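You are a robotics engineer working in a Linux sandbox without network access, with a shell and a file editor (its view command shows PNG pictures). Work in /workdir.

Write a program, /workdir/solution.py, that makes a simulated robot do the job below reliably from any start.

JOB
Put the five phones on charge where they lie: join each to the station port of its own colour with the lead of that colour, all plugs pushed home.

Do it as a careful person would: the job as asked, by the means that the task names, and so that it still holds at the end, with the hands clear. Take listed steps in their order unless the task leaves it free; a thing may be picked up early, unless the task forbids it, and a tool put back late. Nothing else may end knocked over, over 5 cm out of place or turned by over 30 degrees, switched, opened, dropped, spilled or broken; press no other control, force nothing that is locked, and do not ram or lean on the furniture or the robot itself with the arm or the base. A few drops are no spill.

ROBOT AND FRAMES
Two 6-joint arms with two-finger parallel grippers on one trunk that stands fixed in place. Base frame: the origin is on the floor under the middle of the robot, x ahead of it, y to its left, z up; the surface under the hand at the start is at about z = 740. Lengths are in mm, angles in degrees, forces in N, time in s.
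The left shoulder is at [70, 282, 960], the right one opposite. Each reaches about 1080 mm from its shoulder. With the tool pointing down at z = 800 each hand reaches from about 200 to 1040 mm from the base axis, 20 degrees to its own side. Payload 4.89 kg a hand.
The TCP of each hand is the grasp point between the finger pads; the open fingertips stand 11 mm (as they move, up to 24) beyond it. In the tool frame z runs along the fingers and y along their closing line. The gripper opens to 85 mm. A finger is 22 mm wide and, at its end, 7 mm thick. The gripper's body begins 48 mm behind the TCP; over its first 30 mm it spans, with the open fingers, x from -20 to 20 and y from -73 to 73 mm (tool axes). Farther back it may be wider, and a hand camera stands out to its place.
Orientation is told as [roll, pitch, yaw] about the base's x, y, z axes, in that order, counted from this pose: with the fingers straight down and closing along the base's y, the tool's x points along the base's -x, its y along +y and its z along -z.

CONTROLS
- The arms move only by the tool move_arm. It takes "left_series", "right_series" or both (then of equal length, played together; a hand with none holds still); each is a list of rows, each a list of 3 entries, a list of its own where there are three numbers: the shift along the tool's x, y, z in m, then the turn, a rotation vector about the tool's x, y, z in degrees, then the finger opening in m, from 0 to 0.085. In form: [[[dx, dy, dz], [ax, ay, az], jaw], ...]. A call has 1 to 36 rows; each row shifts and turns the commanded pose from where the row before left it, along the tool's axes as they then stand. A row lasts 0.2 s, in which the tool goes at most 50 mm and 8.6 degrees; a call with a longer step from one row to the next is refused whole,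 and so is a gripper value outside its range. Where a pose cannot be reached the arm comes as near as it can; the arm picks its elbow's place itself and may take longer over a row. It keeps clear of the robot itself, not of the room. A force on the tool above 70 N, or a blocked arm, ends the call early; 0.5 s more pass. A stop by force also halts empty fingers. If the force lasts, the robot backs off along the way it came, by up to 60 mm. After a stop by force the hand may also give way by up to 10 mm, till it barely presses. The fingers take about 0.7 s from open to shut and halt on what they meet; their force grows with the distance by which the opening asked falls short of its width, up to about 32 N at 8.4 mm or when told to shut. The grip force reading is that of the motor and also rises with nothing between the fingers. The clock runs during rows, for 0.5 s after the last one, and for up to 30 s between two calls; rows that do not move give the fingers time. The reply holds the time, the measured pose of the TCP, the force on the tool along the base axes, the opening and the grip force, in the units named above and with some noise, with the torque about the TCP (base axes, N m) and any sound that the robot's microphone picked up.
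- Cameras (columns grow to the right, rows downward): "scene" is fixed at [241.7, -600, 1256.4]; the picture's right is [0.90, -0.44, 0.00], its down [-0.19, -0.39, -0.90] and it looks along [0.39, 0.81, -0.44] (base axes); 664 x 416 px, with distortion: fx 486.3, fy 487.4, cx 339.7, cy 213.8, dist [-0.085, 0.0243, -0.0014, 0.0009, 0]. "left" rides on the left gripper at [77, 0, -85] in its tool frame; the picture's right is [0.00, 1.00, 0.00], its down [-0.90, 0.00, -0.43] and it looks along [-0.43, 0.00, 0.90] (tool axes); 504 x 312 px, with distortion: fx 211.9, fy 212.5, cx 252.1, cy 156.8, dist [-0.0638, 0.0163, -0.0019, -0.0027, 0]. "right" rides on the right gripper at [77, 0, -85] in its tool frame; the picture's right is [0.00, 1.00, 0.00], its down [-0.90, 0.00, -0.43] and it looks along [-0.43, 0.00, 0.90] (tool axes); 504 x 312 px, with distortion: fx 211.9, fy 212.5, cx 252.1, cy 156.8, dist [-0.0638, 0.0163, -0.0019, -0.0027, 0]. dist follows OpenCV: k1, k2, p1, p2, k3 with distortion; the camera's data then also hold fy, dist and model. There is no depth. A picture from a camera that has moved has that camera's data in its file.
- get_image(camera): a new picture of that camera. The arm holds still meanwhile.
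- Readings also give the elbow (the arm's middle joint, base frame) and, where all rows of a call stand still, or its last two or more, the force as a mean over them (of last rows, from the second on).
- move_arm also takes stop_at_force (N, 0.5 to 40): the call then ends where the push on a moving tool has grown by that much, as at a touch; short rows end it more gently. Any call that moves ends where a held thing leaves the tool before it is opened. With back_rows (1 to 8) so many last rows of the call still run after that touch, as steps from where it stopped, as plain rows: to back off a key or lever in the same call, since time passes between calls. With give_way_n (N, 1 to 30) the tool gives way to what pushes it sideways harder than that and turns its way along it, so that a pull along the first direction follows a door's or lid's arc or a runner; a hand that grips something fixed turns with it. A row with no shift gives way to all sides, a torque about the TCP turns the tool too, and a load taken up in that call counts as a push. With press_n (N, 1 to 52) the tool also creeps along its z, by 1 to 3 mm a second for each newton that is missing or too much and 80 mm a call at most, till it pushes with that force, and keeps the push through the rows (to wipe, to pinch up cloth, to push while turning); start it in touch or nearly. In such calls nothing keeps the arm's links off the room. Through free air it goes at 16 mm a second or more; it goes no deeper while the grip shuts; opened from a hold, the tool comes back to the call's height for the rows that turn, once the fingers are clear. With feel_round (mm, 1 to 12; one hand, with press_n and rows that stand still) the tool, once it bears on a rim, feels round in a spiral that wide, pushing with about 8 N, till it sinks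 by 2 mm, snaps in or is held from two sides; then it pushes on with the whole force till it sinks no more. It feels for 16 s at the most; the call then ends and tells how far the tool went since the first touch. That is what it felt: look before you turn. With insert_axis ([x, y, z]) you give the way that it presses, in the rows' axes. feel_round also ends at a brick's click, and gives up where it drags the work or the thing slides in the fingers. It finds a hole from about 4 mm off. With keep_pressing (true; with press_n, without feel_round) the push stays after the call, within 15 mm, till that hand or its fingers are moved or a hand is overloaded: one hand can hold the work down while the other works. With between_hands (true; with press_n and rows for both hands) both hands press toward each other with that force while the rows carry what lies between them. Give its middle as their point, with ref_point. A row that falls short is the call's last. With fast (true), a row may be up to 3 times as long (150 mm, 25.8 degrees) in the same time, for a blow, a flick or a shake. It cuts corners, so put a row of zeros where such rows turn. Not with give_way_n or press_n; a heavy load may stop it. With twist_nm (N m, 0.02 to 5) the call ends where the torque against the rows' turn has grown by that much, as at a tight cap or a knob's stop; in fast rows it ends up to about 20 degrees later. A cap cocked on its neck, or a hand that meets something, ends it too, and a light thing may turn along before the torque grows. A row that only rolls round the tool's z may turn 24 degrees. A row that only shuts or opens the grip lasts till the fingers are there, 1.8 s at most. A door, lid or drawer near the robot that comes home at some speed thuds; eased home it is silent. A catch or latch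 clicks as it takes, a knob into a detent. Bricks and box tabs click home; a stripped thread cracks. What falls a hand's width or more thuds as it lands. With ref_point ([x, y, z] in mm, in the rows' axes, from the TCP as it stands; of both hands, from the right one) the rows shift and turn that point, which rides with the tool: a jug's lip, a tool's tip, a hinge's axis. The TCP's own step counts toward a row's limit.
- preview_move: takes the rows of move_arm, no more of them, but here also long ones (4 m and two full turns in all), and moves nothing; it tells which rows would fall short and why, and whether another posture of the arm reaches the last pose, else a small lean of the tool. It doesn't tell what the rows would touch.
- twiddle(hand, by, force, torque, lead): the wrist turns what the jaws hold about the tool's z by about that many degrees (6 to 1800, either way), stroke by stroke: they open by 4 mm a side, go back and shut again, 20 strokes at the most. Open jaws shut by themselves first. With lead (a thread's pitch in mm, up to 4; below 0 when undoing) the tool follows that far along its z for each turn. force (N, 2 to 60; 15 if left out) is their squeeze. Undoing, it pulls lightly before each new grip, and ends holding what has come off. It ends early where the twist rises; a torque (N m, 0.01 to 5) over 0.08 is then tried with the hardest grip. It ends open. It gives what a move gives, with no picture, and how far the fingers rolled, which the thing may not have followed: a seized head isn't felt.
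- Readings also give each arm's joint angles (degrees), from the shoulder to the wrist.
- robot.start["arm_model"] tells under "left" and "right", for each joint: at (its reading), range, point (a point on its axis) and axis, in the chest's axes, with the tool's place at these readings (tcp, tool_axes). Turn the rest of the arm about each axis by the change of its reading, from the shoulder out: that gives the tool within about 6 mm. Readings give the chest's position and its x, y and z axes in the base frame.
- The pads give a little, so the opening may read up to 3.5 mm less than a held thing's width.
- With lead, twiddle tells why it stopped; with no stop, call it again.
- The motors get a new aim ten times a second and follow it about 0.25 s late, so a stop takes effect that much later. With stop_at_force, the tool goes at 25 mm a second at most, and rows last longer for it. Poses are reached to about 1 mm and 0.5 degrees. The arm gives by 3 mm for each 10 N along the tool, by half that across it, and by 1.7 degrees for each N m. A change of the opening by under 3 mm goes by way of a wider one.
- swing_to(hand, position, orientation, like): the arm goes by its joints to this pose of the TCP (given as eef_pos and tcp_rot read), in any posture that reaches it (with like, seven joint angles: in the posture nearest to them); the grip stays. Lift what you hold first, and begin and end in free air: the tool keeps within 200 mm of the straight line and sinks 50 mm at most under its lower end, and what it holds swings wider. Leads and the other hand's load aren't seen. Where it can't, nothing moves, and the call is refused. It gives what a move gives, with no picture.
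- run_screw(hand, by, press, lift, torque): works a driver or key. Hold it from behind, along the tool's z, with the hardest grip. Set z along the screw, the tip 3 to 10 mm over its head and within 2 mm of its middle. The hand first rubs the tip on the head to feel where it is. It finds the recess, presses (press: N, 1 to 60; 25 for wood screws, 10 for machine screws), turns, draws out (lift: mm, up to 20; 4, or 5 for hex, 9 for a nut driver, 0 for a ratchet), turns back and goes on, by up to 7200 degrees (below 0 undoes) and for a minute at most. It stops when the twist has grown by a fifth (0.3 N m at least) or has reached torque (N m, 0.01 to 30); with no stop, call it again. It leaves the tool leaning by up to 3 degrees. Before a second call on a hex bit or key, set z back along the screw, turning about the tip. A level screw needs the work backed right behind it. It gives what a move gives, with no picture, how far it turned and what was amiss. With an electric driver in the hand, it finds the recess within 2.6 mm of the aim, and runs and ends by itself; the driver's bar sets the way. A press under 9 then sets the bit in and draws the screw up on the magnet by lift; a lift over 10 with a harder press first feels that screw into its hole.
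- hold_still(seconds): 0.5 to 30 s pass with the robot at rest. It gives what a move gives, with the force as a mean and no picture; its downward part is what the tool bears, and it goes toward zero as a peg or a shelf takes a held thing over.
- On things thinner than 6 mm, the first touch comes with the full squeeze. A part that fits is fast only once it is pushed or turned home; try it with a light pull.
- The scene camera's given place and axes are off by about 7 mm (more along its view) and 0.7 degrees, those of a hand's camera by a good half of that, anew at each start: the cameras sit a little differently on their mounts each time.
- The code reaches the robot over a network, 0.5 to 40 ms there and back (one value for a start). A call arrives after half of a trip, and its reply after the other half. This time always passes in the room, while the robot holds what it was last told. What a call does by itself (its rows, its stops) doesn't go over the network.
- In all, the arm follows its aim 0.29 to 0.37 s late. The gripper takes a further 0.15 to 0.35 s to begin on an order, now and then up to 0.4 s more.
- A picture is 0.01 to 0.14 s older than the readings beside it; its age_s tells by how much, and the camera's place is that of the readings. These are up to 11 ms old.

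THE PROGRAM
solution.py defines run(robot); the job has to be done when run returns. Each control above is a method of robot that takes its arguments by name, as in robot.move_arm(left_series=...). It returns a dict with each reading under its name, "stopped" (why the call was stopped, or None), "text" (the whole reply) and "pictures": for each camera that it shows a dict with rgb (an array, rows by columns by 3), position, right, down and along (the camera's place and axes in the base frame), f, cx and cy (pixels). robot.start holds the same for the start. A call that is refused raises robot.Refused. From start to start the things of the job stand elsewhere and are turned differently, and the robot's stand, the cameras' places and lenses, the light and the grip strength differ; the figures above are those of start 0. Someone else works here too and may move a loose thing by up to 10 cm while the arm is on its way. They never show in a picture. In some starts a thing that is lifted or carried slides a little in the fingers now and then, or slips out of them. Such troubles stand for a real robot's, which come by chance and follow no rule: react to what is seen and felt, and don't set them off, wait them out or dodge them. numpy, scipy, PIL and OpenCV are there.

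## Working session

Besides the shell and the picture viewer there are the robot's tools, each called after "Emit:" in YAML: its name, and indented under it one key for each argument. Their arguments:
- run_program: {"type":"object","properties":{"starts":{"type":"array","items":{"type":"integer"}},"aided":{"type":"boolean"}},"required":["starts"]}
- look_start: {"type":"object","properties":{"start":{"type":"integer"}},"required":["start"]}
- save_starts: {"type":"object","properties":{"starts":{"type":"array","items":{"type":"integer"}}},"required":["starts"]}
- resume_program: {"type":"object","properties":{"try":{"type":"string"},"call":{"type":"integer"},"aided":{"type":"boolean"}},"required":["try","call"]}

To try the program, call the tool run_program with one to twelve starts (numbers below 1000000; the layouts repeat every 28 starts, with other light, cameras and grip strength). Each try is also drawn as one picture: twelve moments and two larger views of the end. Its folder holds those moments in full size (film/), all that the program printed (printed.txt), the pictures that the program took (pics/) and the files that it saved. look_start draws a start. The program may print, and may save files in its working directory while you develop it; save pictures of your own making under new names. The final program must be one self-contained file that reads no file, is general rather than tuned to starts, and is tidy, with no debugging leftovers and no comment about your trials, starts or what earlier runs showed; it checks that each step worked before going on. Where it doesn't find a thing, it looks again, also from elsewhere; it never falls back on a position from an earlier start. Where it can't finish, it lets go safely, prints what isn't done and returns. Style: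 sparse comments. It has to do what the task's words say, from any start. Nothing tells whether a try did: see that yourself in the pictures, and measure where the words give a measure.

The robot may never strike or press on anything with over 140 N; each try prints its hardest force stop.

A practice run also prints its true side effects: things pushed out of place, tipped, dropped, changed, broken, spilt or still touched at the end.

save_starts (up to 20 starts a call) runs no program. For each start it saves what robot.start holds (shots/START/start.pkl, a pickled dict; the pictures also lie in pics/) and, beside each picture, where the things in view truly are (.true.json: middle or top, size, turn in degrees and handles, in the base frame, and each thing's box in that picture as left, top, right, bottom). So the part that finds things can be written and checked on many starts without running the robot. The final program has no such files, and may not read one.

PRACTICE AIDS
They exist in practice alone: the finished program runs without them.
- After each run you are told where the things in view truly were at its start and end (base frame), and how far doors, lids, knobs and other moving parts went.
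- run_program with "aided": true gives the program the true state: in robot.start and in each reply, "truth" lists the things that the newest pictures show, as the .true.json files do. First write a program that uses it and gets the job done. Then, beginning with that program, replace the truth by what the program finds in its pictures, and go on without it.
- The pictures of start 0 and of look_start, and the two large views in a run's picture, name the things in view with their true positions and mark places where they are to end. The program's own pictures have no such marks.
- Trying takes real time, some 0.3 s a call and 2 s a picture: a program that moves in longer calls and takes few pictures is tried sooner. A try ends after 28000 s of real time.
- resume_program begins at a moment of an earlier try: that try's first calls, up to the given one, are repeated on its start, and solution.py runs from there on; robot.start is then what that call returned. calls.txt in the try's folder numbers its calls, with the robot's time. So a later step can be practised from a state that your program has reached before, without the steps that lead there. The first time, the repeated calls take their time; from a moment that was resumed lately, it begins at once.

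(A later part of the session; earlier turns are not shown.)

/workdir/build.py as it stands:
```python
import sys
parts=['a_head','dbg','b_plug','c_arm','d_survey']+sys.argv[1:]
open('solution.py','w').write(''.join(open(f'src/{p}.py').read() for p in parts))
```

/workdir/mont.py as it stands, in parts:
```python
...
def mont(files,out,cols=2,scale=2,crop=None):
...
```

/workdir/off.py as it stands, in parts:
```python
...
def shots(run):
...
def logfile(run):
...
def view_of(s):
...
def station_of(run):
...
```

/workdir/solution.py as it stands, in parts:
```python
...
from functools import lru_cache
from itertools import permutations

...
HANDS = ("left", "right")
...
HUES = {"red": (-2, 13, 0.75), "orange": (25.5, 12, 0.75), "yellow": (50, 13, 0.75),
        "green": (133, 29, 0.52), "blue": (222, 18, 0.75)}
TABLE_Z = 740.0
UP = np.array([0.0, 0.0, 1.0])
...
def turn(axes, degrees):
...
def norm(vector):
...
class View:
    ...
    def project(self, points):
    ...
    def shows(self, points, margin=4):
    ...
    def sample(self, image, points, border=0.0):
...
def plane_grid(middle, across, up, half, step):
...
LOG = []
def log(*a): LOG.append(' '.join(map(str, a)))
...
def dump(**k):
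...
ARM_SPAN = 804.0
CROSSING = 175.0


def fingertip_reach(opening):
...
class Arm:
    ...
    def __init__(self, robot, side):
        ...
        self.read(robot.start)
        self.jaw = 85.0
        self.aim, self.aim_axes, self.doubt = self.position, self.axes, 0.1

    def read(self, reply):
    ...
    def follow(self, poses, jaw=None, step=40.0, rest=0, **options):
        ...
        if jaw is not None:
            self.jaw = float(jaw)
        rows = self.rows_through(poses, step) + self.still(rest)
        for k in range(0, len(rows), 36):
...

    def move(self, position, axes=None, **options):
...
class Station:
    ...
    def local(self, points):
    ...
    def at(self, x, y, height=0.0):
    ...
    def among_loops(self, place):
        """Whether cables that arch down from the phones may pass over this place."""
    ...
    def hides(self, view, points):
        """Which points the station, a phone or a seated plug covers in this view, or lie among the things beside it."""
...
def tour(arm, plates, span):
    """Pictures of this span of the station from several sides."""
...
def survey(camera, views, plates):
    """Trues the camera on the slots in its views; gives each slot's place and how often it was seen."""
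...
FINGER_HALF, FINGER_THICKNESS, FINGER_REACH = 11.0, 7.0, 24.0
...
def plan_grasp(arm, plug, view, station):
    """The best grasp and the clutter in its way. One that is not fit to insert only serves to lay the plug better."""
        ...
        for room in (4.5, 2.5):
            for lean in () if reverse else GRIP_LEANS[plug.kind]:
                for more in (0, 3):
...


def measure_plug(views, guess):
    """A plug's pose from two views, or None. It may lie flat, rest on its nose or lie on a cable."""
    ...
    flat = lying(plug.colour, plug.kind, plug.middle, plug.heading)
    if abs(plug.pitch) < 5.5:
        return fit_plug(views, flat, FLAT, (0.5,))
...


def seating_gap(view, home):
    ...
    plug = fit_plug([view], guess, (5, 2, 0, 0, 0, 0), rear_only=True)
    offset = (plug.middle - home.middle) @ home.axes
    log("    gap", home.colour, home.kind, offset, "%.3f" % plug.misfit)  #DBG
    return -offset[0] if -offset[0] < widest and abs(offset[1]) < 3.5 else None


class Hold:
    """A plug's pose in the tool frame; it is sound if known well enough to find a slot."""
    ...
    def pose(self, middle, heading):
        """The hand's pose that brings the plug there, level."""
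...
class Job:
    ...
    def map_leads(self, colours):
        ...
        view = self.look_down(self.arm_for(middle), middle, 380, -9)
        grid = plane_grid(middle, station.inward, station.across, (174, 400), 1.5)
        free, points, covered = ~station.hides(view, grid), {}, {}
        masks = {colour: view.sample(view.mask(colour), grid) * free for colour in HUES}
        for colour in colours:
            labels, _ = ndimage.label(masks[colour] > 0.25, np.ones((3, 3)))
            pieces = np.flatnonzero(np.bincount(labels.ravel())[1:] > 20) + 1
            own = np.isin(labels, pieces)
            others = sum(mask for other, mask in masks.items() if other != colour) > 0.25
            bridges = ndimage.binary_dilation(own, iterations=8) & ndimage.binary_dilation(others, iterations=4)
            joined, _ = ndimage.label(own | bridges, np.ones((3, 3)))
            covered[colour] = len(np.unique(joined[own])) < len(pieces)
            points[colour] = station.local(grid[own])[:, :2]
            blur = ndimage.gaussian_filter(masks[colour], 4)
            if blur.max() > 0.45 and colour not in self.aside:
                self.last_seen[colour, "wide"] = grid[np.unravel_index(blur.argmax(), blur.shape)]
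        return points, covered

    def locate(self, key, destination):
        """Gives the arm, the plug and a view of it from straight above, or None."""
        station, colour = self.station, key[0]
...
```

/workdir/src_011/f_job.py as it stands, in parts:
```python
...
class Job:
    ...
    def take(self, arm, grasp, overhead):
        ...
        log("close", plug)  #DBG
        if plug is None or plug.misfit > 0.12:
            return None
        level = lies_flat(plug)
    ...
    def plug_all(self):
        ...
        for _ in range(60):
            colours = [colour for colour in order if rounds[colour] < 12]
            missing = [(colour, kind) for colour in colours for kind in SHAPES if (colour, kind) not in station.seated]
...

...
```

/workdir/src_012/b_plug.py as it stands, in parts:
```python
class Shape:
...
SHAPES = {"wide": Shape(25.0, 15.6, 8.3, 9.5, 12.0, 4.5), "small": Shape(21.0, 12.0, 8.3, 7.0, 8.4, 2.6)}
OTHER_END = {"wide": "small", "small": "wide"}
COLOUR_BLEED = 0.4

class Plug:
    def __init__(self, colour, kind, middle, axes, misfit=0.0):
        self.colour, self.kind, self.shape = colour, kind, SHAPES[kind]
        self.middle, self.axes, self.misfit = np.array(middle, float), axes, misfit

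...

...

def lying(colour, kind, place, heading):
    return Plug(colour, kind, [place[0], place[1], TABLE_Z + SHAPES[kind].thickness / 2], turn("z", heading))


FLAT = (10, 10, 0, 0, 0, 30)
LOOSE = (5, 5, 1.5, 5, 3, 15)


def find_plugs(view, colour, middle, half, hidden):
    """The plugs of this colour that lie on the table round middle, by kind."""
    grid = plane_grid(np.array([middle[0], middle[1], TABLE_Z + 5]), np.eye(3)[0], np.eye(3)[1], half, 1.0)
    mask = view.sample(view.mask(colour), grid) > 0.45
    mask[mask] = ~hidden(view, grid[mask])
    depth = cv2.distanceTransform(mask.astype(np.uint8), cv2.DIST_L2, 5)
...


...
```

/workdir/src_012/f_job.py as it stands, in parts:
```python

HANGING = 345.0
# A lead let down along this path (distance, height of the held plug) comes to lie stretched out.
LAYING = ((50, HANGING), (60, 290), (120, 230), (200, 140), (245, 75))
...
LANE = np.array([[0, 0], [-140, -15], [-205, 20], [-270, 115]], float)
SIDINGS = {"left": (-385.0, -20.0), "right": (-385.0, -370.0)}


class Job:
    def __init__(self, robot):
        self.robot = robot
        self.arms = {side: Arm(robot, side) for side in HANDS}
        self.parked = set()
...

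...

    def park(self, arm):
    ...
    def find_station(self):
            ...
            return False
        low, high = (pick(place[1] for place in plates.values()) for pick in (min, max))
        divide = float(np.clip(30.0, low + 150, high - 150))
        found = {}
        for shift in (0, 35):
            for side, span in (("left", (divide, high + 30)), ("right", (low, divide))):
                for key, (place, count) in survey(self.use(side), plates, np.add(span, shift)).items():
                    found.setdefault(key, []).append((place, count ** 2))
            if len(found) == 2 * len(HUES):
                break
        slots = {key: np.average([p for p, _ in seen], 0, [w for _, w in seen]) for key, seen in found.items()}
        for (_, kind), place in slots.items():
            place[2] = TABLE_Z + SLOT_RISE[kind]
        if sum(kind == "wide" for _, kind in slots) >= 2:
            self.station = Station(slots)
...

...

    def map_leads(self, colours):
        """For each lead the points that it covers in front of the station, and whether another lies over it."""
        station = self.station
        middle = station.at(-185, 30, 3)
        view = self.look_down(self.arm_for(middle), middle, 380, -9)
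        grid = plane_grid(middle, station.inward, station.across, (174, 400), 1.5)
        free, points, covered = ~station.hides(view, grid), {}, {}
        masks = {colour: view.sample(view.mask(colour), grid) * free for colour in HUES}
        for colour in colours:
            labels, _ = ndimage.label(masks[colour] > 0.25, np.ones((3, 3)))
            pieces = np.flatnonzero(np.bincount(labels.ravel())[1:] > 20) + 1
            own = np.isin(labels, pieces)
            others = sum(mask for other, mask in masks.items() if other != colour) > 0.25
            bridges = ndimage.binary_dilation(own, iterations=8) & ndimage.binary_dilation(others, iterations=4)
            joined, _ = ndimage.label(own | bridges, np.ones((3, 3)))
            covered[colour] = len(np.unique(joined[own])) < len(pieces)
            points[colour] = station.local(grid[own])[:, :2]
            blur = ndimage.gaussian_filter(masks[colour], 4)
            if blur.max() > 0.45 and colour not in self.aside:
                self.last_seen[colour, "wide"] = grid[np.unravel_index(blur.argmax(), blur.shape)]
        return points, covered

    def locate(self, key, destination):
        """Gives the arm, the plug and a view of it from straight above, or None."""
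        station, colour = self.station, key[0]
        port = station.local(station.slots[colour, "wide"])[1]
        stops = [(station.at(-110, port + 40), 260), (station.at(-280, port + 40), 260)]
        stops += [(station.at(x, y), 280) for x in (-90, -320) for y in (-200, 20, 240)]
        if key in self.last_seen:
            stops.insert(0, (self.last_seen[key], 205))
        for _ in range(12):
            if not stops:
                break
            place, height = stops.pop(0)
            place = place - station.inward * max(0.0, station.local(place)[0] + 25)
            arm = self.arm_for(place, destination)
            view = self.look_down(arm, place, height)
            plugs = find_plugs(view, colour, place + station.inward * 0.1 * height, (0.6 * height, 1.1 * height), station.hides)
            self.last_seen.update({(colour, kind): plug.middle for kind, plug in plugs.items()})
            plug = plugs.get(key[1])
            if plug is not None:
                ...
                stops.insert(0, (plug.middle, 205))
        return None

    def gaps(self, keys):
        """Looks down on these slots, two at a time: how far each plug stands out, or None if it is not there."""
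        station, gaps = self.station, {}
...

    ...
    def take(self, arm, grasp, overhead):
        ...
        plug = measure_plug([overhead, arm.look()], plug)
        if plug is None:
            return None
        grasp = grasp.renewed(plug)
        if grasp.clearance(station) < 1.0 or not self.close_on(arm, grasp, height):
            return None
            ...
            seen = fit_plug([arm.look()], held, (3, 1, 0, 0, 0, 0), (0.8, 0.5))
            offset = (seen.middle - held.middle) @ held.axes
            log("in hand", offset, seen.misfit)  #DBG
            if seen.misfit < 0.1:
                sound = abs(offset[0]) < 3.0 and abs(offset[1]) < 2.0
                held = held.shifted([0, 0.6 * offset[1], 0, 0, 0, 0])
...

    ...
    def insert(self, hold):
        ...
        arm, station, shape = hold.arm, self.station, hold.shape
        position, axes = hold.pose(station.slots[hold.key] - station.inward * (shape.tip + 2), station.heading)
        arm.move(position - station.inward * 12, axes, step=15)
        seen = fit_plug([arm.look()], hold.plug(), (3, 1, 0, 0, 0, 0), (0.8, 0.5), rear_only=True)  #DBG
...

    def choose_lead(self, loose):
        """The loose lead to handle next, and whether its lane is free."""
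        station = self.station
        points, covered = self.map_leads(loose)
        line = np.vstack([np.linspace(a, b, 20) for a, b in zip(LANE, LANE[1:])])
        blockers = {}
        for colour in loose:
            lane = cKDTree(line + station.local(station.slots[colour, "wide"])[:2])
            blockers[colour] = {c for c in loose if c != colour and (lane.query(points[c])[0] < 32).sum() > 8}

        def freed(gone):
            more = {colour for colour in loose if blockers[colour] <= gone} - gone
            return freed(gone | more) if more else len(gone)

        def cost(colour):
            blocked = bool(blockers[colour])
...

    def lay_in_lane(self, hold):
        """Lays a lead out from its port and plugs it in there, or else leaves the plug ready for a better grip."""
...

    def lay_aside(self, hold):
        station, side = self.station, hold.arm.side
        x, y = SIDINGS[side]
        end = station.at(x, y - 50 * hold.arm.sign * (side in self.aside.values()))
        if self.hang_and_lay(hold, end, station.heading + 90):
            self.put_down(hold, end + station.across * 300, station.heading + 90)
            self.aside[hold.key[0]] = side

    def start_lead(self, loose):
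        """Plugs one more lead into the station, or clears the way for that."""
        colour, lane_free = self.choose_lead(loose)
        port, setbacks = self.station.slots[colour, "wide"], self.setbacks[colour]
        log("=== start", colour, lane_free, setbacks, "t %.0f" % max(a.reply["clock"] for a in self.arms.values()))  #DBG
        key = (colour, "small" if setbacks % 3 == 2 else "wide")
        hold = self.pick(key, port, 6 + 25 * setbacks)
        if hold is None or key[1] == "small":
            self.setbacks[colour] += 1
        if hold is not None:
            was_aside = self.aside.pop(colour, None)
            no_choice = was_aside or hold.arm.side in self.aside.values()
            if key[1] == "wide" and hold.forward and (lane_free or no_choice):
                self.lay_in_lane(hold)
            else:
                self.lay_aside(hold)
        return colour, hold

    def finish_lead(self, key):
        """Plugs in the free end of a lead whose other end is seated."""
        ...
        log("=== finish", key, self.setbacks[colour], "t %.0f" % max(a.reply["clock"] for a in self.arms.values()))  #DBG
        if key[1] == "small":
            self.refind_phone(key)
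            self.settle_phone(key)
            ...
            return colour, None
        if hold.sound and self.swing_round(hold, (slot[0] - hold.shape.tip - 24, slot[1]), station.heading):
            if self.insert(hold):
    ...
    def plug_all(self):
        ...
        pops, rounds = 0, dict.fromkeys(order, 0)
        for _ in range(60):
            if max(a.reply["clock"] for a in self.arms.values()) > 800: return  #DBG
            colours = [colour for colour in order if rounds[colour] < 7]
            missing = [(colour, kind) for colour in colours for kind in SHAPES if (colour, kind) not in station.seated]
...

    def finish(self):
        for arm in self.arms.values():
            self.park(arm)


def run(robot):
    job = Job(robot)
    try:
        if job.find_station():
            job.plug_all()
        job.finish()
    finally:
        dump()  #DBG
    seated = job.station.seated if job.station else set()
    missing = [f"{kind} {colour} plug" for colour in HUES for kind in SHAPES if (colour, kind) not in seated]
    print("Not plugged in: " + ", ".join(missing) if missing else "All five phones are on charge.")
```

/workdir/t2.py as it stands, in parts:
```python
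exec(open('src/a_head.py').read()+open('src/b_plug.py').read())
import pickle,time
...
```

```bash
cd /workdir; cat > ed.py <<'E'
def sub(path, old, new, count=1):
    path='src/'+path+'.py'; s=open(path).read()
    assert s.count(old)>=1, (path, old)
    open(path,'w').write(s.replace(old,new,count))
def cut(path, start, end, new):
    path='src/'+path+'.py'; s=open(path).read()
    i=s.index(start); j=s.index(end,i+1) if end else len(s)
    open(path,'w').write(s[:i]+new+s[j:])
E
python3 - <<'E'
from ed import *
sub('b_plug','OTHER_END = {"wide": "small", "small": "wide"}','CABLE = Shape(26.0, 4.0, 4.0, 0.0, 0.0, 0.0)\nOTHER_END = {"wide": "small", "small": "wide", "cable": "wide"}')
sub('b_plug','class Plug:\n','class Plug:\n    """The pose of a wide or small plug, or of a piece of cable that is handled like one."""\n\n')
sub('b_plug','colour, kind, SHAPES[kind]\n','colour, kind, SHAPES.get(kind, CABLE)\n')
cut('b_plug','def lying(','FLAT =','''def lying(colour, kind, place, heading):
    height = SHAPES.get(kind, CABLE).thickness / 2
    return Plug(colour, kind, [place[0], place[1], TABLE_Z + height], turn("z", heading))


def table_grid(middle, half, height):
    return plane_grid(np.array([middle[0], middle[1], TABLE_Z + height]), np.eye(3)[0], np.eye(3)[1], half, 1.0)


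''')
sub('b_plug','def find_plugs(view, colour, middle, half, hidden):','def find_plugs(view, colour, middle, half, station):')
sub('b_plug','grid = plane_grid(np.array([middle[0], middle[1], TABLE_Z + 5]), np.eye(3)[0], np.eye(3)[1], half, 1.0)\n    mask','grid = table_grid(middle, half, 5)\n    mask')
sub('b_plug','~hidden(view','~station.hides(view')
open('src/b_plug.py','a').write('''

def find_cable(view, colour, middle, half, station):
    """A piece of this lead's cable with room for the fingers beside it; it lies near a plug and points to it."""
    grid = table_grid(middle, half, 2)
    covered = station.hides(view, grid) | ~view.shows(grid)
    own = (view.sample(view.mask(colour), grid) > 0.45) & ~covered
    foreign = (sum(view.sample(view.mask(other), grid) for other in HUES if other != colour) > 0.45) | covered
    plugs = ndimage.distance_transform_edt(own) > 4.5
    to_plug, nearest = ndimage.distance_transform_edt(~plugs, return_indices=True)
    remoteness = 0.3 * (to_plug if plugs.any() else 150) + np.maximum(0, station.local(grid)[..., 0] + 75)

    def count(mask, window):
        return cv2.filter2D(mask.astype(np.float32), -1, window.astype(np.float32))

    best_cost, found = 80.0, {}
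    for heading in np.arange(0, 180, 10.0):
        way = turn("z", heading)
        along, side, _ = np.moveaxis(np.abs(table_grid((0, 0), (20, 20), 0) @ way), -1, 0)
        fingers = (along < 14) & (side < 14)
        cost = remoteness + 5 * count(~own, (along < 11) & (side < 1))
        cost += count(foreign, fingers) + count(own, fingers & (side > 4.5))
        spot = np.unravel_index(cost.argmin(), cost.shape)
        if cost[spot] < best_cost:
            backward = (grid[nearest[0][spot], nearest[1][spot]] - grid[spot]) @ way[:, 0] < 0
            best_cost, found = cost[spot], {"cable": lying(colour, "cable", grid[spot], heading - 180 * backward)}
    log("    cable", found, best_cost)  #DBG
    return found
''')
sub('e_grasp','GRIP_LEANS[plug.kind]:','GRIP_LEANS.get(plug.kind, ()):')
sub('e_grasp','''    if plug is None or plug.misfit > 0.12:
''','''    if plug is None or plug.misfit > 0.12 or plug.over_table < -5.0:
''')
sub('e_grasp','if abs(plug.pitch) < 5.5:','if abs(plug.pitch) < 5.5 or plug.middle[2] < flat.middle[2] + 0.3:')
sub('e_grasp','''    offset = (plug.middle - home.middle) @ home.axes
''','''    if plug is None:
        return None
    offset = (plug.middle - home.middle) @ home.axes
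''')
sub('c_arm','''            self.jaw = float(jaw)
''','''            self.jaw = min(float(jaw), OPEN)
''')
sub('c_arm','''        self.jaw = float(jaw)
        self.play''','''        self.jaw = min(float(jaw), OPEN)
        self.play''')
sub('c_arm','self.jaw = 85.0','self.jaw = OPEN')
sub('c_arm','CROSSING = 175.0\n','CROSSING = 175.0\nOPEN = 85.0\n')
s=open('src/f_job.py').read().replace('jaw=85','jaw=OPEN'); open('src/f_job.py','w').write(s)

sub('f_job','''

class Job:
''','''

def crossings(leads, plugs):
    """For each (upper, lower) pair of leads, how much harm it may do to lift the lower one first."""
    harm = {}
    for upper, lower in permutations(leads, 2):
        pieces, _ = ndimage.label(leads[lower], np.ones((3, 3)))
        near = ndimage.binary_dilation(leads[upper], iterations=3) & ndimage.binary_dilation(leads[lower], iterations=4)
        zones, count = ndimage.label(near)
        for zone in (zones == k + 1 for k in range(count)):
            if len(np.unique(pieces[ndimage.binary_dilation(zone, iterations=4) & leads[lower]])) > 1:
                overhang = ndimage.distance_transform_edt(~plugs[upper])[zone].min() * MAP_STEP
                harm[upper, lower] = harm.get((upper, lower), 0) + 2 + min(overhang, 120) / 9
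    return harm


def plan_leads(lying, aside, blockers, harm):
    """The steps that may come first, as (cost of the best order that begins so, colour, into its lane or aside)."""
    @lru_cache(None)
    def steps(lying, aside):
        found = []
        for colour in sorted(lying):
            rest = lying - {colour}
            lifting = sum(harm.get((other, colour), 0) for other in rest)
            found.append((lifting + 40 * len(blockers[colour] & rest) + cheapest(rest, aside), colour, True))
            if len(aside) < 3:
                found.append((lifting + 8 + 2 * len(aside) + cheapest(rest, aside + (colour,)), colour, False))
        for k, colour in enumerate(aside):
            cost = 10 * (len(aside) - 1 - k) + 40 * len(blockers[colour] & lying)
            found.append((cost + cheapest(lying, aside[:k] + aside[k + 1:]), colour, True))
        return found

    def cheapest(lying, aside):
        return min(steps(lying, aside), default=(0,))[0]

    return steps(frozenset(lying), tuple(aside))


class Job:
''')
sub('f_job','SIDINGS = {','MAP_STEP = 1.5\nSIDINGS = {')
cut('f_job','        low, high = (pick','        for (_, kind), place in slots.items()','''        low, high = (pick(place[1] for place in plates.values()) for pick in (min, max))
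        divide = float(np.clip(30.0, low + 150, high - 150))
        views, found, slots = {side: [] for side in HANDS}, {}, {}
        for shift in (0, 35, -35):
            for side, span in (("left", (divide, high + 55)), ("right", (low, divide))):
                views[side] += tour(self.use(side), plates, np.add(span, shift))
                found[side] = survey(self.arms[side].camera, views[side], plates)
            for key in {*found["left"], *found["right"]}:
                places, counts = zip(*(seen[key] for seen in found.values() if key in seen))
                slots[key] = np.average(places, 0, np.square(counts))
            if all(found.values()) and len(slots) == 2 * len(HUES):
                break
''')
sub('f_job','if sum(kind == "wide" for _, kind in slots) >= 2:','if all(found.values()) and sum(kind == "wide" for _, kind in slots) >= 2:')
cut('f_job','    def map_leads(','    def gaps(','''    def map_leads(self, colours):
        """The points that each lead covers in front of the station, and how the leads lie over each other."""
        station = self.station
        middle = station.at(-185, 30, 3)
        view = self.look_down(self.arm_for(middle), middle, 380, -9)
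        grid = plane_grid(middle, station.inward, station.across, (174, 400), MAP_STEP)
        free, leads, plugs = ~station.hides(view, grid), {}, {}
        for colour in colours:
            mask = view.sample(view.mask(colour), grid) * free
            labels, _ = ndimage.label(mask > 0.25, np.ones((3, 3)))
            leads[colour] = np.isin(labels, np.flatnonzero(np.bincount(labels.ravel())[1:] > 20) + 1)
            blur = ndimage.gaussian_filter(mask, 4)
            plugs[colour] = blur > 0.45
            if plugs[colour].any():
                self.last_seen[colour, "wide"] = grid[np.unravel_index(blur.argmax(), blur.shape)]
        return {colour: station.local(grid[lead])[:, :2] for colour, lead in leads.items()}, crossings(leads, plugs)

    def locate(self, key, destination):
        """Gives the arm, the plug and a view of it from straight above, or None."""
        station, (colour, kind) = self.station, key
        port = station.local(station.slots[colour, "wide"])[1]
        stops = [(station.at(-110, port + 40), 260), (station.at(-280, port + 40), 260)]
        stops += [(station.at(x, y), 280) for x in (-90, -320) for y in (-200, 20, 240)]
        known = (colour, "wide") if kind == "cable" else key
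        if known in self.last_seen:
            stops.insert(0, (self.last_seen[known], 205))
        find, close_looks = find_cable if kind == "cable" else find_plugs, []
        while stops and len(close_looks) < 5:
            place, height = stops.pop(0)
            place = place - station.inward * max(0.0, station.local(place)[0] + 25)
            if height < 250:
                if any(norm((place - earlier)[:2]) < 12 for earlier in close_looks):
                    continue
                close_looks.append(place)
            arm = self.arm_for(place, destination)
            view = self.look_down(arm, place, height)
            plugs = find(view, colour, place + station.inward * 0.1 * height, (0.6 * height, 1.1 * height), station)
            self.last_seen.update({(colour, plug.kind): plug.middle for plug in plugs.values()})
            if kind in plugs:
                middle = plugs[kind].middle
                if height < 250 and norm((middle - place)[:2]) < (25 if station.among_loops(place) else 50):
                    return arm, plugs[kind], view
                stops.insert(0, (middle, 205))
        return None

''')
sub('f_job','''            return None
        plug = measure_plug(''','''            return None
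        if plug.kind == "cable":
            return Hold(arm, plug, False) if self.close_on(arm, grasp, height) else None
        plug = measure_plug(''')
sub('f_job','''            offset = (seen.middle - held.middle) @ held.axes
            log("in hand", offset, seen.misfit)  #DBG
            if seen.misfit < 0.1:
''','''            log("in hand", (seen.middle - held.middle) @ held.axes, seen.misfit)  #DBG
            if seen is not None and seen.misfit < 0.1:
                offset = (seen.middle - held.middle) @ held.axes
''')
sub('f_job','''        position, axes = hold.pose(station.slots[hold.key] - station.inward * (shape.tip + 2), station.heading)
''','''        mouth = station.slots[hold.key] + UP * SAG
        position, axes = hold.pose(mouth - station.inward * (shape.tip + 2), station.heading)
''')
sub('f_job','HANGING = 345.0\n','HANGING, SAG = 345.0, 0.35\n')
cut('f_job','    def choose_lead(','    def lay_in_lane(','''    def choose_lead(self, loose):
        """The loose lead to handle next, and whether it goes into its lane or aside."""
        station = self.station
        lying = [colour for colour in loose if colour not in self.aside]
        points, harm = self.map_leads(lying) if lying else ({}, {})
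        line = np.vstack([np.linspace(a, b, 20) for a, b in zip(LANE, LANE[1:])])
        blockers = {}
        for colour in loose:
            lane = cKDTree(line + station.local(station.slots[colour, "wide"])[:2])
            blockers[colour] = {other for other in lying if (lane.query(points[other])[0] < 32).sum() > 8}
        steps = plan_leads(lying, [colour for colour in self.aside if colour in loose], blockers, harm)
        log("blockers", {c: b - {c} for c, b in blockers.items()}, "harm", {k: round(v) for k, v in harm.items()}, "cost", round(min(steps)[0]))  #DBG
        return min(steps, key=lambda step: step[0] + 7 * self.setbacks[step[1]] - 0.5 * step[2])[1:]

''')
cut('f_job','    def lay_aside(','    def finish_lead(','''    def lay_aside(self, hold):
        """Lays a lead along the table's edge; each further one reaches out beyond those under it."""
        station, side = self.station, hold.arm.side
        x, y = SIDINGS[side]
        y = max([y] + [taken + 60 for where, taken in self.aside.values() if where == side])
        if self.hang_and_lay(hold, station.at(x, y), station.heading + 90):
            self.put_down(hold, station.at(x, y + 300), station.heading + 90)
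            self.aside[hold.key[0]] = side, y

    def start_lead(self, loose):
        """Plugs one more lead into the station, or clears the way for that."""
        colour, into_lane = self.choose_lead(loose)
        port, setbacks = self.station.slots[colour, "wide"], self.setbacks[colour]
        log("=== start", colour, into_lane, setbacks, "t %.0f" % max(a.reply["clock"] for a in self.arms.values()))  #DBG
        kind = "cable" if setbacks % 3 == 2 else "wide"
        hold = self.pick((colour, kind), port, 6 + 6 * setbacks)
        self.aside.pop(colour, None)
        if hold is None or into_lane or kind == "cable":
            self.setbacks[colour] += 1
        if hold is not None and into_lane and kind == "wide" and hold.forward:
            self.lay_in_lane(hold)
        elif hold is not None:
            self.lay_aside(hold)
        return colour, hold

''')
cut('f_job','''        if key[1] == "small":
            self.refind_phone''','        if hold.sound and self.swing_round','''        setbacks = self.setbacks[colour]
        self.setbacks[colour] += 1
        if key[1] == "small":
            if setbacks >= 3:
                return colour, self.start_over(colour)
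            self.refind_phone(key)
            self.settle_phone(key)
        slot = station.local(station.slots[key])
        hold = self.pick(key, station.slots[key], 4 + 10 * setbacks)
        if hold is None:
            return colour, None
''')
sub('f_job','rounds[colour] < 7','rounds[colour] < 12')
sub('f_job','for _ in range(60):','for _ in range(80):')
sub('f_job','> 800: return','> 1500: return')
cut('f_job','    def finish(self):',None,'''    def finish(self):
        """Sets down what a hand may still hold and takes both hands clear."""
        for arm in self.arms.values():
            if arm.jaw == 0 and arm.width > 1.5:
                arm.move([*arm.aim[:2], TABLE_Z + FINGER_REACH + 3], step=5, stop_at_force=3)
                self.let_go(arm, arm.width + 10)
            self.park(arm)


def run(robot):
    job = Job(robot)
    try:
        if job.find_station():
            job.plug_all()
    except (robot.Refused, ValueError, cv2.error) as trouble:
        print(f"Could not go on: {trouble}")
        import traceback; traceback.print_exc()  #DBG
    finally:  #DBG
        dump()  #DBG
    job.finish()
    seated = job.station.seated if job.station else set()
    missing = [f"{kind} {colour} plug" for colour in HUES for kind in SHAPES if (colour, kind) not in seated]
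    print("Not plugged in: " + ", ".join(missing) if missing else "All five phones are on charge.")
''')
E
python3 build.py e_grasp f_job
cat > t7.py <<'E'
from off import *
import solution
from mont import mont
ims=[]
for run in sorted(os.listdir('runs')):
    if not run.startswith('012') or run.endswith('t2'): continue
    S=shots(run); L=open(logfile(run)).read().split('\n')
    i=[k for k,l in enumerate(L) if l.startswith('blockers')][0]; n=int(L[i-1].split()[1])
    job=Job.__new__(Job); job.station=station_of(run); job.last_seen={}; job.aside={}; job.setbacks=dict.fromkeys(HUES,0)
    v=view_of(S[n]); job.look_down=lambda *a:v; job.arm_for=lambda *a:None
    solution.LOG.clear(); r=job.choose_lead(job.order()); print(run[4:],solution.LOG[0][solution.LOG[0].index('harm'):],r)
    g=plane_grid(job.station.at(-150,30,3),np.array([0,-1.,0]),np.array([-1.,0,0]),(320,130),1.0)
    im=np.ascontiguousarray(v.sample(v.rgb,g)[...,::-1]).astype(np.uint8); cv2.putText(im,run[9:],(5,18),0,0.6,(0,0,255),2); ims.append(im)
mont(ims,'v/a.png',3,1)
E
python3 t7.py
```

```text
start0 harm {('orange', 'yellow'): 10} cost 8 ('blue', True)
start10 harm {('green', 'red'): 21} cost 8 ('blue', True)
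start11 harm {('yellow', 'orange'): 15, ('orange', 'yellow'): 5} cost 13 ('blue', True)
start12 harm {('yellow', 'green'): 33, ('green', 'yellow'): 15} cost 23 ('blue', True)
start13 harm {} cost 8 ('blue', True)
start4 harm {} cost 8 ('orange', True)
start5 harm {('orange', 'yellow'): 24} cost 18 ('blue', True)
start6 harm {} cost 8 ('blue', True)
start7 harm {('yellow', 'green'): 9, ('orange', 'yellow'): 4} cost 8 ('blue', True)
start8 harm {('green', 'red'): 15} cost 16 ('blue', False)
start9 harm {('yellow', 'orange'): 6, ('orange', 'yellow'): 15} cost 14 ('blue', True)
```

View /workdir/v/a.png

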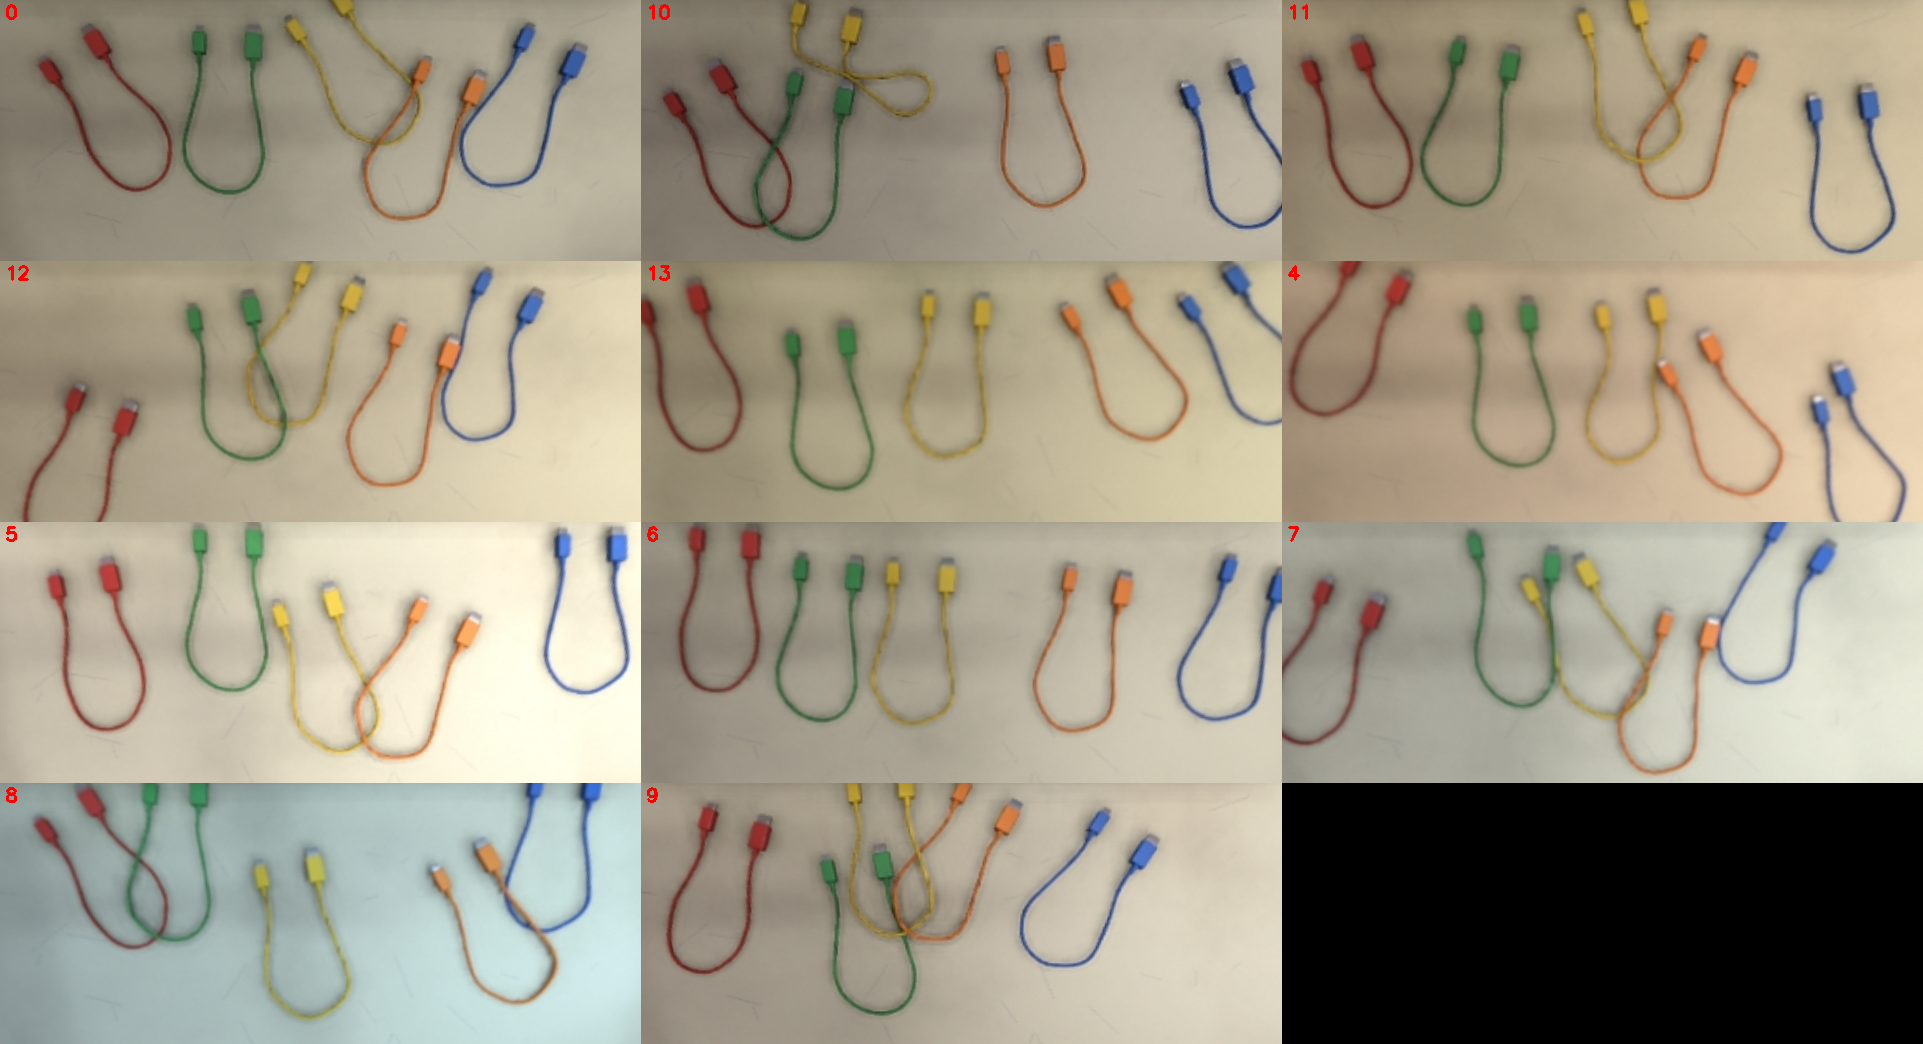

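```bash
cd /workdir; python3 - <<'E'
from ed import *
sub('a_head','import permutations','import combinations, permutations')
cut('f_job','def crossings(','def plan_leads(','')
open('src/b_plug.py','a').write('''

def find_crossings(view, pair, middle, station):
    """For (upper, lower) of two leads, the harm in lifting the lower first: more the more of the upper it lifts."""
    step, joined = 0.8, np.ones((3, 3))
    grid = table_grid(middle, (100, 130), 4, step)
    free = ~station.hides(view, grid)
    leads = {colour: ndimage.binary_opening((view.sample(view.mask(colour), grid) > 0.3) & free, joined) for colour in pair}
    zones, count = ndimage.label(sum(ndimage.distance_transform_edt(~lead) for lead in leads.values()) * step < 6.5, joined)
    harm = dict.fromkeys(permutations(pair), 0.0)
    for zone in (zones == k + 1 for k in range(count)):
        window = ndimage.distance_transform_edt(~zone) * step < 7
        for upper, lower in harm:
            pieces, _ = ndimage.label(leads[lower] & window, joined)
            if (np.bincount(pieces.ravel())[1:] > 25).sum() > 1:
                plugs = ndimage.distance_transform_edt(leads[upper]) * step > 5
                overhang = ndimage.distance_transform_edt(~plugs)[zone].min() * step if plugs.any() else 120
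                harm[upper, lower] += 2 + min(overhang, 120) / 9
    return harm
''')
sub('b_plug','def table_grid(middle, half, height):','def table_grid(middle, half, height, step=1.0):')
sub('b_plug','np.eye(3)[1], half, 1.0)\n\n\nFLAT','np.eye(3)[1], half, step)\n\n\nFLAT')
sub('f_job','MAP_STEP = 1.5\n','')
cut('f_job','        grid = plane_grid(middle, station.inward, station.across, (174','    def locate(','''        grid = plane_grid(middle, station.inward, station.across, (174, 400), 1.5)
        free, points, harm = ~station.hides(view, grid), {}, {}
        for colour in colours:
            mask = view.sample(view.mask(colour), grid) * free
            labels, _ = ndimage.label(mask > 0.25, np.ones((3, 3)))
            lead = np.isin(labels, np.flatnonzero(np.bincount(labels.ravel())[1:] > 20) + 1)
            points[colour] = station.local(grid[lead])[:, :2]
            blur = ndimage.gaussian_filter(mask, 4)
            if blur.max() > 0.45:
                self.last_seen[colour, "wide"] = grid[np.unravel_index(blur.argmax(), blur.shape)]
        for first, second in combinations(colours, 2):
            touching = points[first][cKDTree(points[second]).query(points[first])[0] < 6]
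            if len(touching):
                place = station.at(*touching.mean(0))
                view = self.look_down(self.arm_for(place), place, 190)
                harm.update(find_crossings(view, (first, second), place, station))
        return points, harm

''')
E
python3 build.py e_grasp f_job
cat > t7.py <<'E'
from off import *
import solution
from mont import mont
ims=[]
for run in sorted(os.listdir('runs')):
    if not run.startswith('012') or run.endswith('t2'): continue
    S=shots(run); L=open(logfile(run)).read().split('\n')
    i=[k for k,l in enumerate(L) if l.startswith('blockers')][0]; n=int(L[i-1].split()[1])
    job=Job.__new__(Job); job.station=station_of(run); job.last_seen={}; job.aside={}; job.setbacks=dict.fromkeys(HUES,0)
    def look(arm,place,h,*a):
        if h>300: return view_of(S[n])
        c=[k for k in range(n,n+22) if abs(S[k]['picture']['position'][2]-945)<8 and norm((np.array(S[k]['picture']['position'])-place)[:2])<150]
        if not c: return view_of(S[n])
        v=view_of(S[c[0]])
        g=plane_grid(place,np.array([0,-1.,0]),np.array([-1.,0,0]),(90,90),.6)
        im=np.ascontiguousarray(v.sample(v.rgb,g)[...,::-1]).astype(np.uint8); cv2.putText(im,run[9:],(5,18),0,0.6,(0,0,255),2); ims.append(im)
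        return v
    job.look_down=look; job.arm_for=lambda *a:None
    solution.LOG.clear(); r=job.choose_lead(job.order()); print(run[4:],solution.LOG[0][solution.LOG[0].index('harm'):],r)
mont(ims,'v/a.png',6,1)
E
python3 t7.py
```

```text
start0 harm {('yellow', 'orange'): 0, ('orange', 'yellow'): 11, ('orange', 'blue'): 0, ('blue', 'orange'): 0} cost 8 ('blue', True)
start10 harm {('yellow', 'green'): 0, ('green', 'yellow'): 0, ('red', 'green'): 0, ('green', 'red'): 7} cost 8 ('blue', True)
start11 harm {('yellow', 'orange'): 0, ('orange', 'yellow'): 6} cost 8 ('blue', True)
start12 harm {('yellow', 'green'): 0, ('green', 'yellow'): 4, ('orange', 'blue'): 0, ('blue', 'orange'): 0} cost 12 ('blue', True)
start13 harm {} cost 8 ('blue', True)
start4 harm {('yellow', 'orange'): 0, ('orange', 'yellow'): 0} cost 8 ('orange', True)
start5 harm {('yellow', 'orange'): 0, ('orange', 'yellow'): 0} cost 8 ('blue', True)
start6 harm {} cost 8 ('blue', True)
start7 harm {('yellow', 'green'): 0, ('green', 'yellow'): 0, ('yellow', 'orange'): 0, ('orange', 'yellow'): 0, ('orange', 'blue'): 0, ('blue', 'orange'): 0} cost 8 ('blue', True)
start8 harm {('red', 'green'): 0, ('green', 'red'): 15, ('orange', 'blue'): 3, ('blue', 'orange'): 0} cost 16 ('orange', False)
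start9 harm {('yellow', 'green'): 0, ('green', 'yellow'): 8, ('yellow', 'orange'): 7, ('orange', 'yellow'): 15, ('green', 'orange'): 0, ('orange', 'green'): 0} cost 15 ('blue', True)
```

View /workdir/v/a.png

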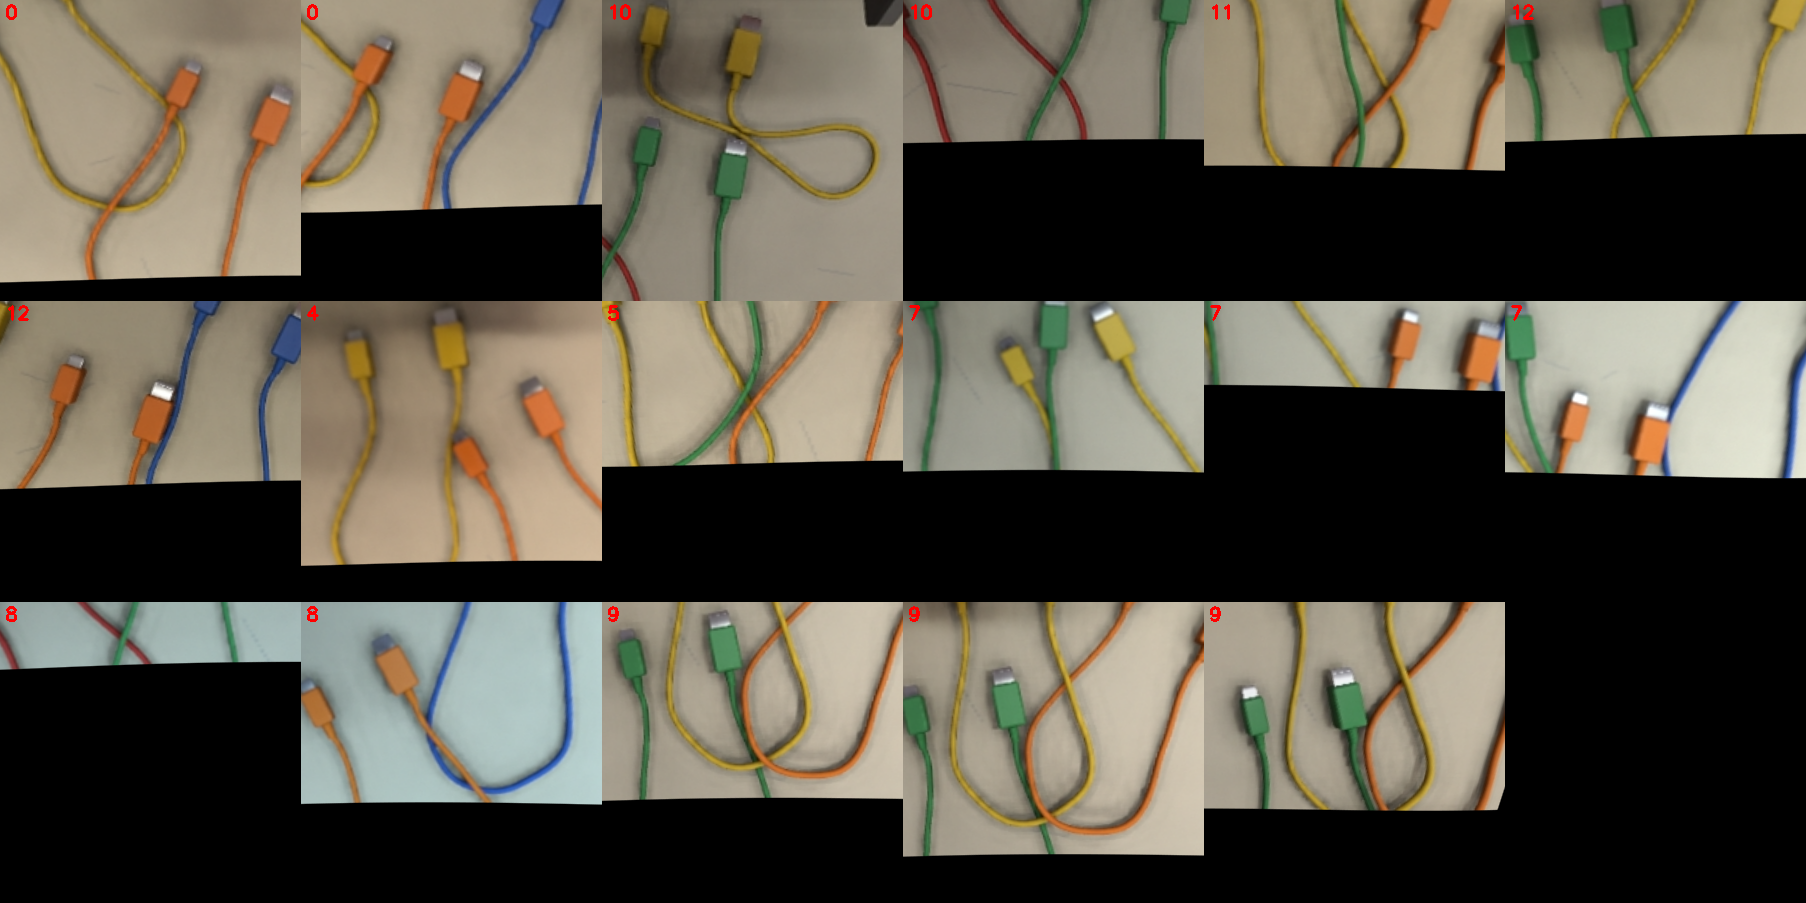

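```bash
cd /workdir; cat > t8.py <<'E'
from off import *
from mont import mont
S=shots('012_start9'); st=station_of('012_start9')
ims=[]
for k in range(17,40):
    p=np.array(S[k]['picture']['position'])
    if abs(p[2]-945)<8 and norm(p[:2]-[630,130])<120:
        v=view_of(S[k]); g=table_grid((630,130),(60,60),4,.8)
        im=v.sample(v.rgb,g)[...,::-1].astype(np.uint8)
        m=np.stack([v.sample(v.mask(c),g) for c in('yellow','green','orange')],-1)
        o=np.stack([ndimage.binary_opening(m[...,i]>.3,np.ones((3,3))) for i in range(3)],-1)
        ims+=[cv2.resize(x,None,fx=3,fy=3,interpolation=cv2.INTER_NEAREST) for x in(im,(m*255).astype(np.uint8),(o*255).astype(np.uint8))]
        print(k,find_crossings(v,('yellow','green'),(630,130),st))
mont(ims[:6],'v/a.png',3,1)
E
python3 t8.py
```

```text
26 {('yellow', 'green'): 15.333333333333334, ('green', 'yellow'): np.float64(7.736605440093353)}
29 {('yellow', 'green'): 0.0, ('green', 'yellow'): 0.0}
31 {('yellow', 'green'): 0.0, ('green', 'yellow'): 0.0}
39 {('yellow', 'green'): 0.0, ('green', 'yellow'): 0.0}
```

View /workdir/v/a.png

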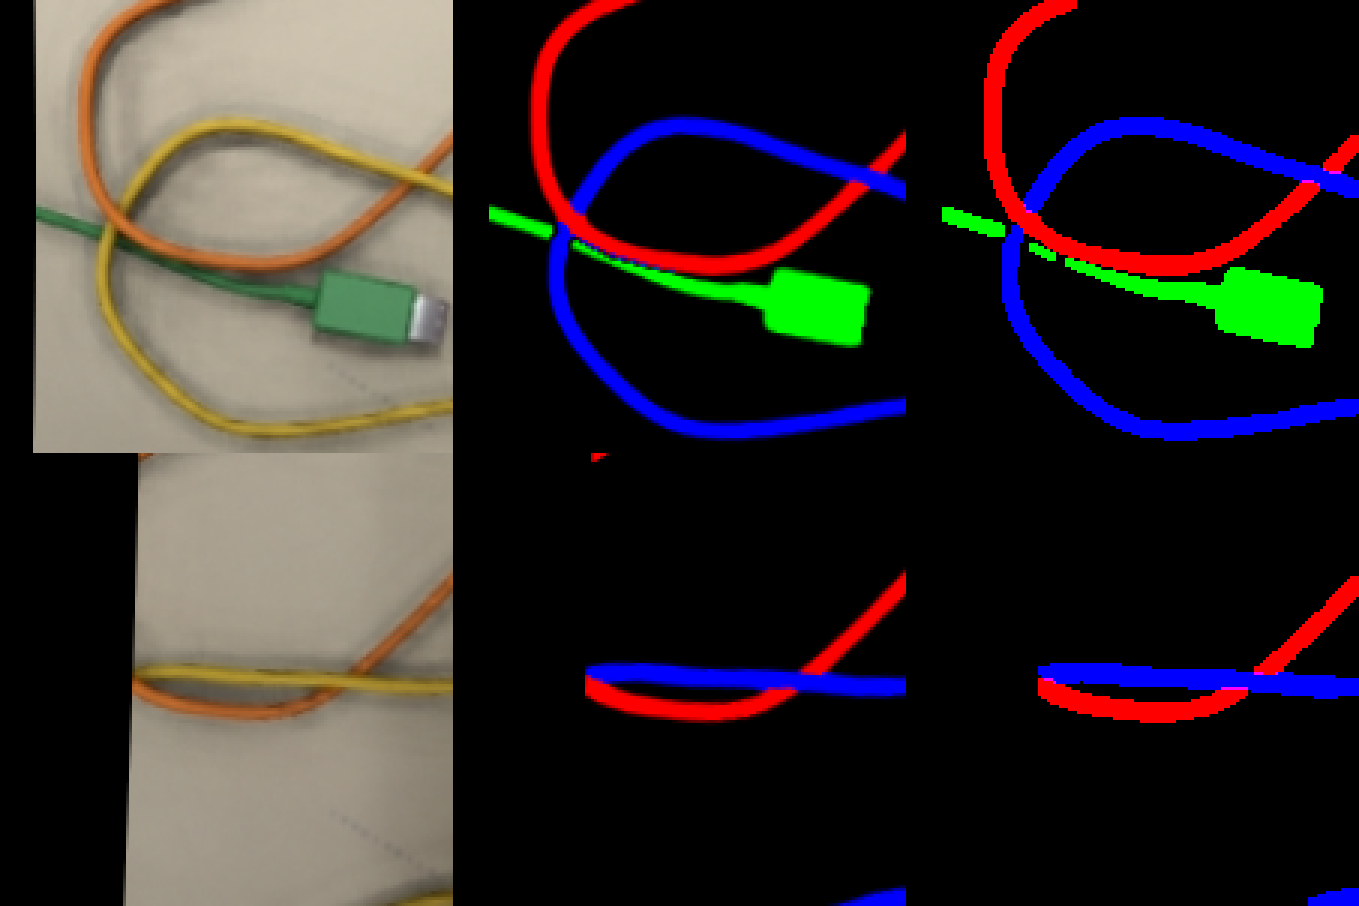

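```bash
cd /workdir; python3 - <<'E'
from ed import *
sub('f_job','place, 190)','place, 190, -16)')
E
python3 build.py e_grasp f_job; cat > t8.py <<'E'
from off import *
from mont import mont
import solution,time
S=shots('012_start11'); st=station_of('012_start11'); st.seated={(c,'wide') for c in('red','green','blue')}
class A: 
    def can_turn(s,p,y): return abs(y)<160
ims=[]
for k,c in ((54,'yellow'),(41,'yellow'),(41,'orange'),(59,'yellow'),(23,'red'),(32,'red')):
    v=view_of(S[k]); h=v.origin[2]-740; place=v.origin*[1,1,0]+[0,0,740]; t=time.time()
    f=find_cable(v,c,place+[.1*h,0,0],(.6*h,1.1*h),st); print(k,solution.LOG[-1],'%.1fs'%(time.time()-t))
    if not f: continue
    p=f['cable']; g,cl=plan_grasp(A(),p,v,st); print('   ',g and g.options,cl,g and g.position)
    im=cv2.resize(np.ascontiguousarray(v.picture['rgb'][...,::-1]),None,fx=2,fy=2,interpolation=cv2.INTER_CUBIC)
    for sg in(-1,1):
        q=p.points([[x,sg*y,0] for x,y in((-11,6.5),(11,6.5),(11,13.5),(-11,13.5))]); cv2.polylines(im,[(v.project(q)*2+.5).astype(np.int32)],True,(255,0,255),1)
    a,b=(v.project(p.points([[0,0,0],[25,0,0]]))*2+.5).astype(int); cv2.arrowedLine(im,tuple(a),tuple(b),(255,0,0),1)
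    ims.append(im[:420,200:840])
mont(ims,'v/a.png',3,1)
E
python3 t8.py
```

```text
54     cable {'cable': <yellow cable [717.1  20.5 742. ] h170.0 p0.0 r0.0 m0.000>} 22.529705854077907 4.0s
    (0, 2, 4.5, True, False) 2.5 [717.06  20.52 764.8 ]
41     cable {'cable': <yellow cable [795.2  83.1 742. ] h10.0 p0.0 r0.0 m0.000>} 6.602057880727371 4.0s
    (0, 2, 4.5, False, False) 0.0 [795.17  83.09 764.8 ]
41     cable {'cable': <orange cable [777.2 -11.9 742. ] h-20.0 p-0.0 r0.0 m0.000>} 4.459820624195689 4.3s
    (0, 2, 4.5, False, False) 0.0 [777.17 -11.91 764.8 ]
59     cable {'cable': <yellow cable [698.3  -6.9 742. ] h10.0 p0.0 r0.0 m0.000>} 9.124143795447283 5.2s
    (0, 2, 4.5, False, False) 0.0 [698.26  -6.88 764.8 ]
23     cable {'cable': <red cable [768.4 303.3 742. ] h20.0 p0.0 r0.0 m0.000>} 4.846648326421229 3.2s
    (0, 2, 4.5, False, False) 0.0 [768.44 303.3  764.8 ]
32     cable {'cable': <red cable [494.9 296.5 742. ] h110.0 p0.0 r0.0 m0.000>} 5.028916384272139 3.2s
    (0, 2, 4.5, False, False) 0.0 [494.87 296.5  764.8 ]
```

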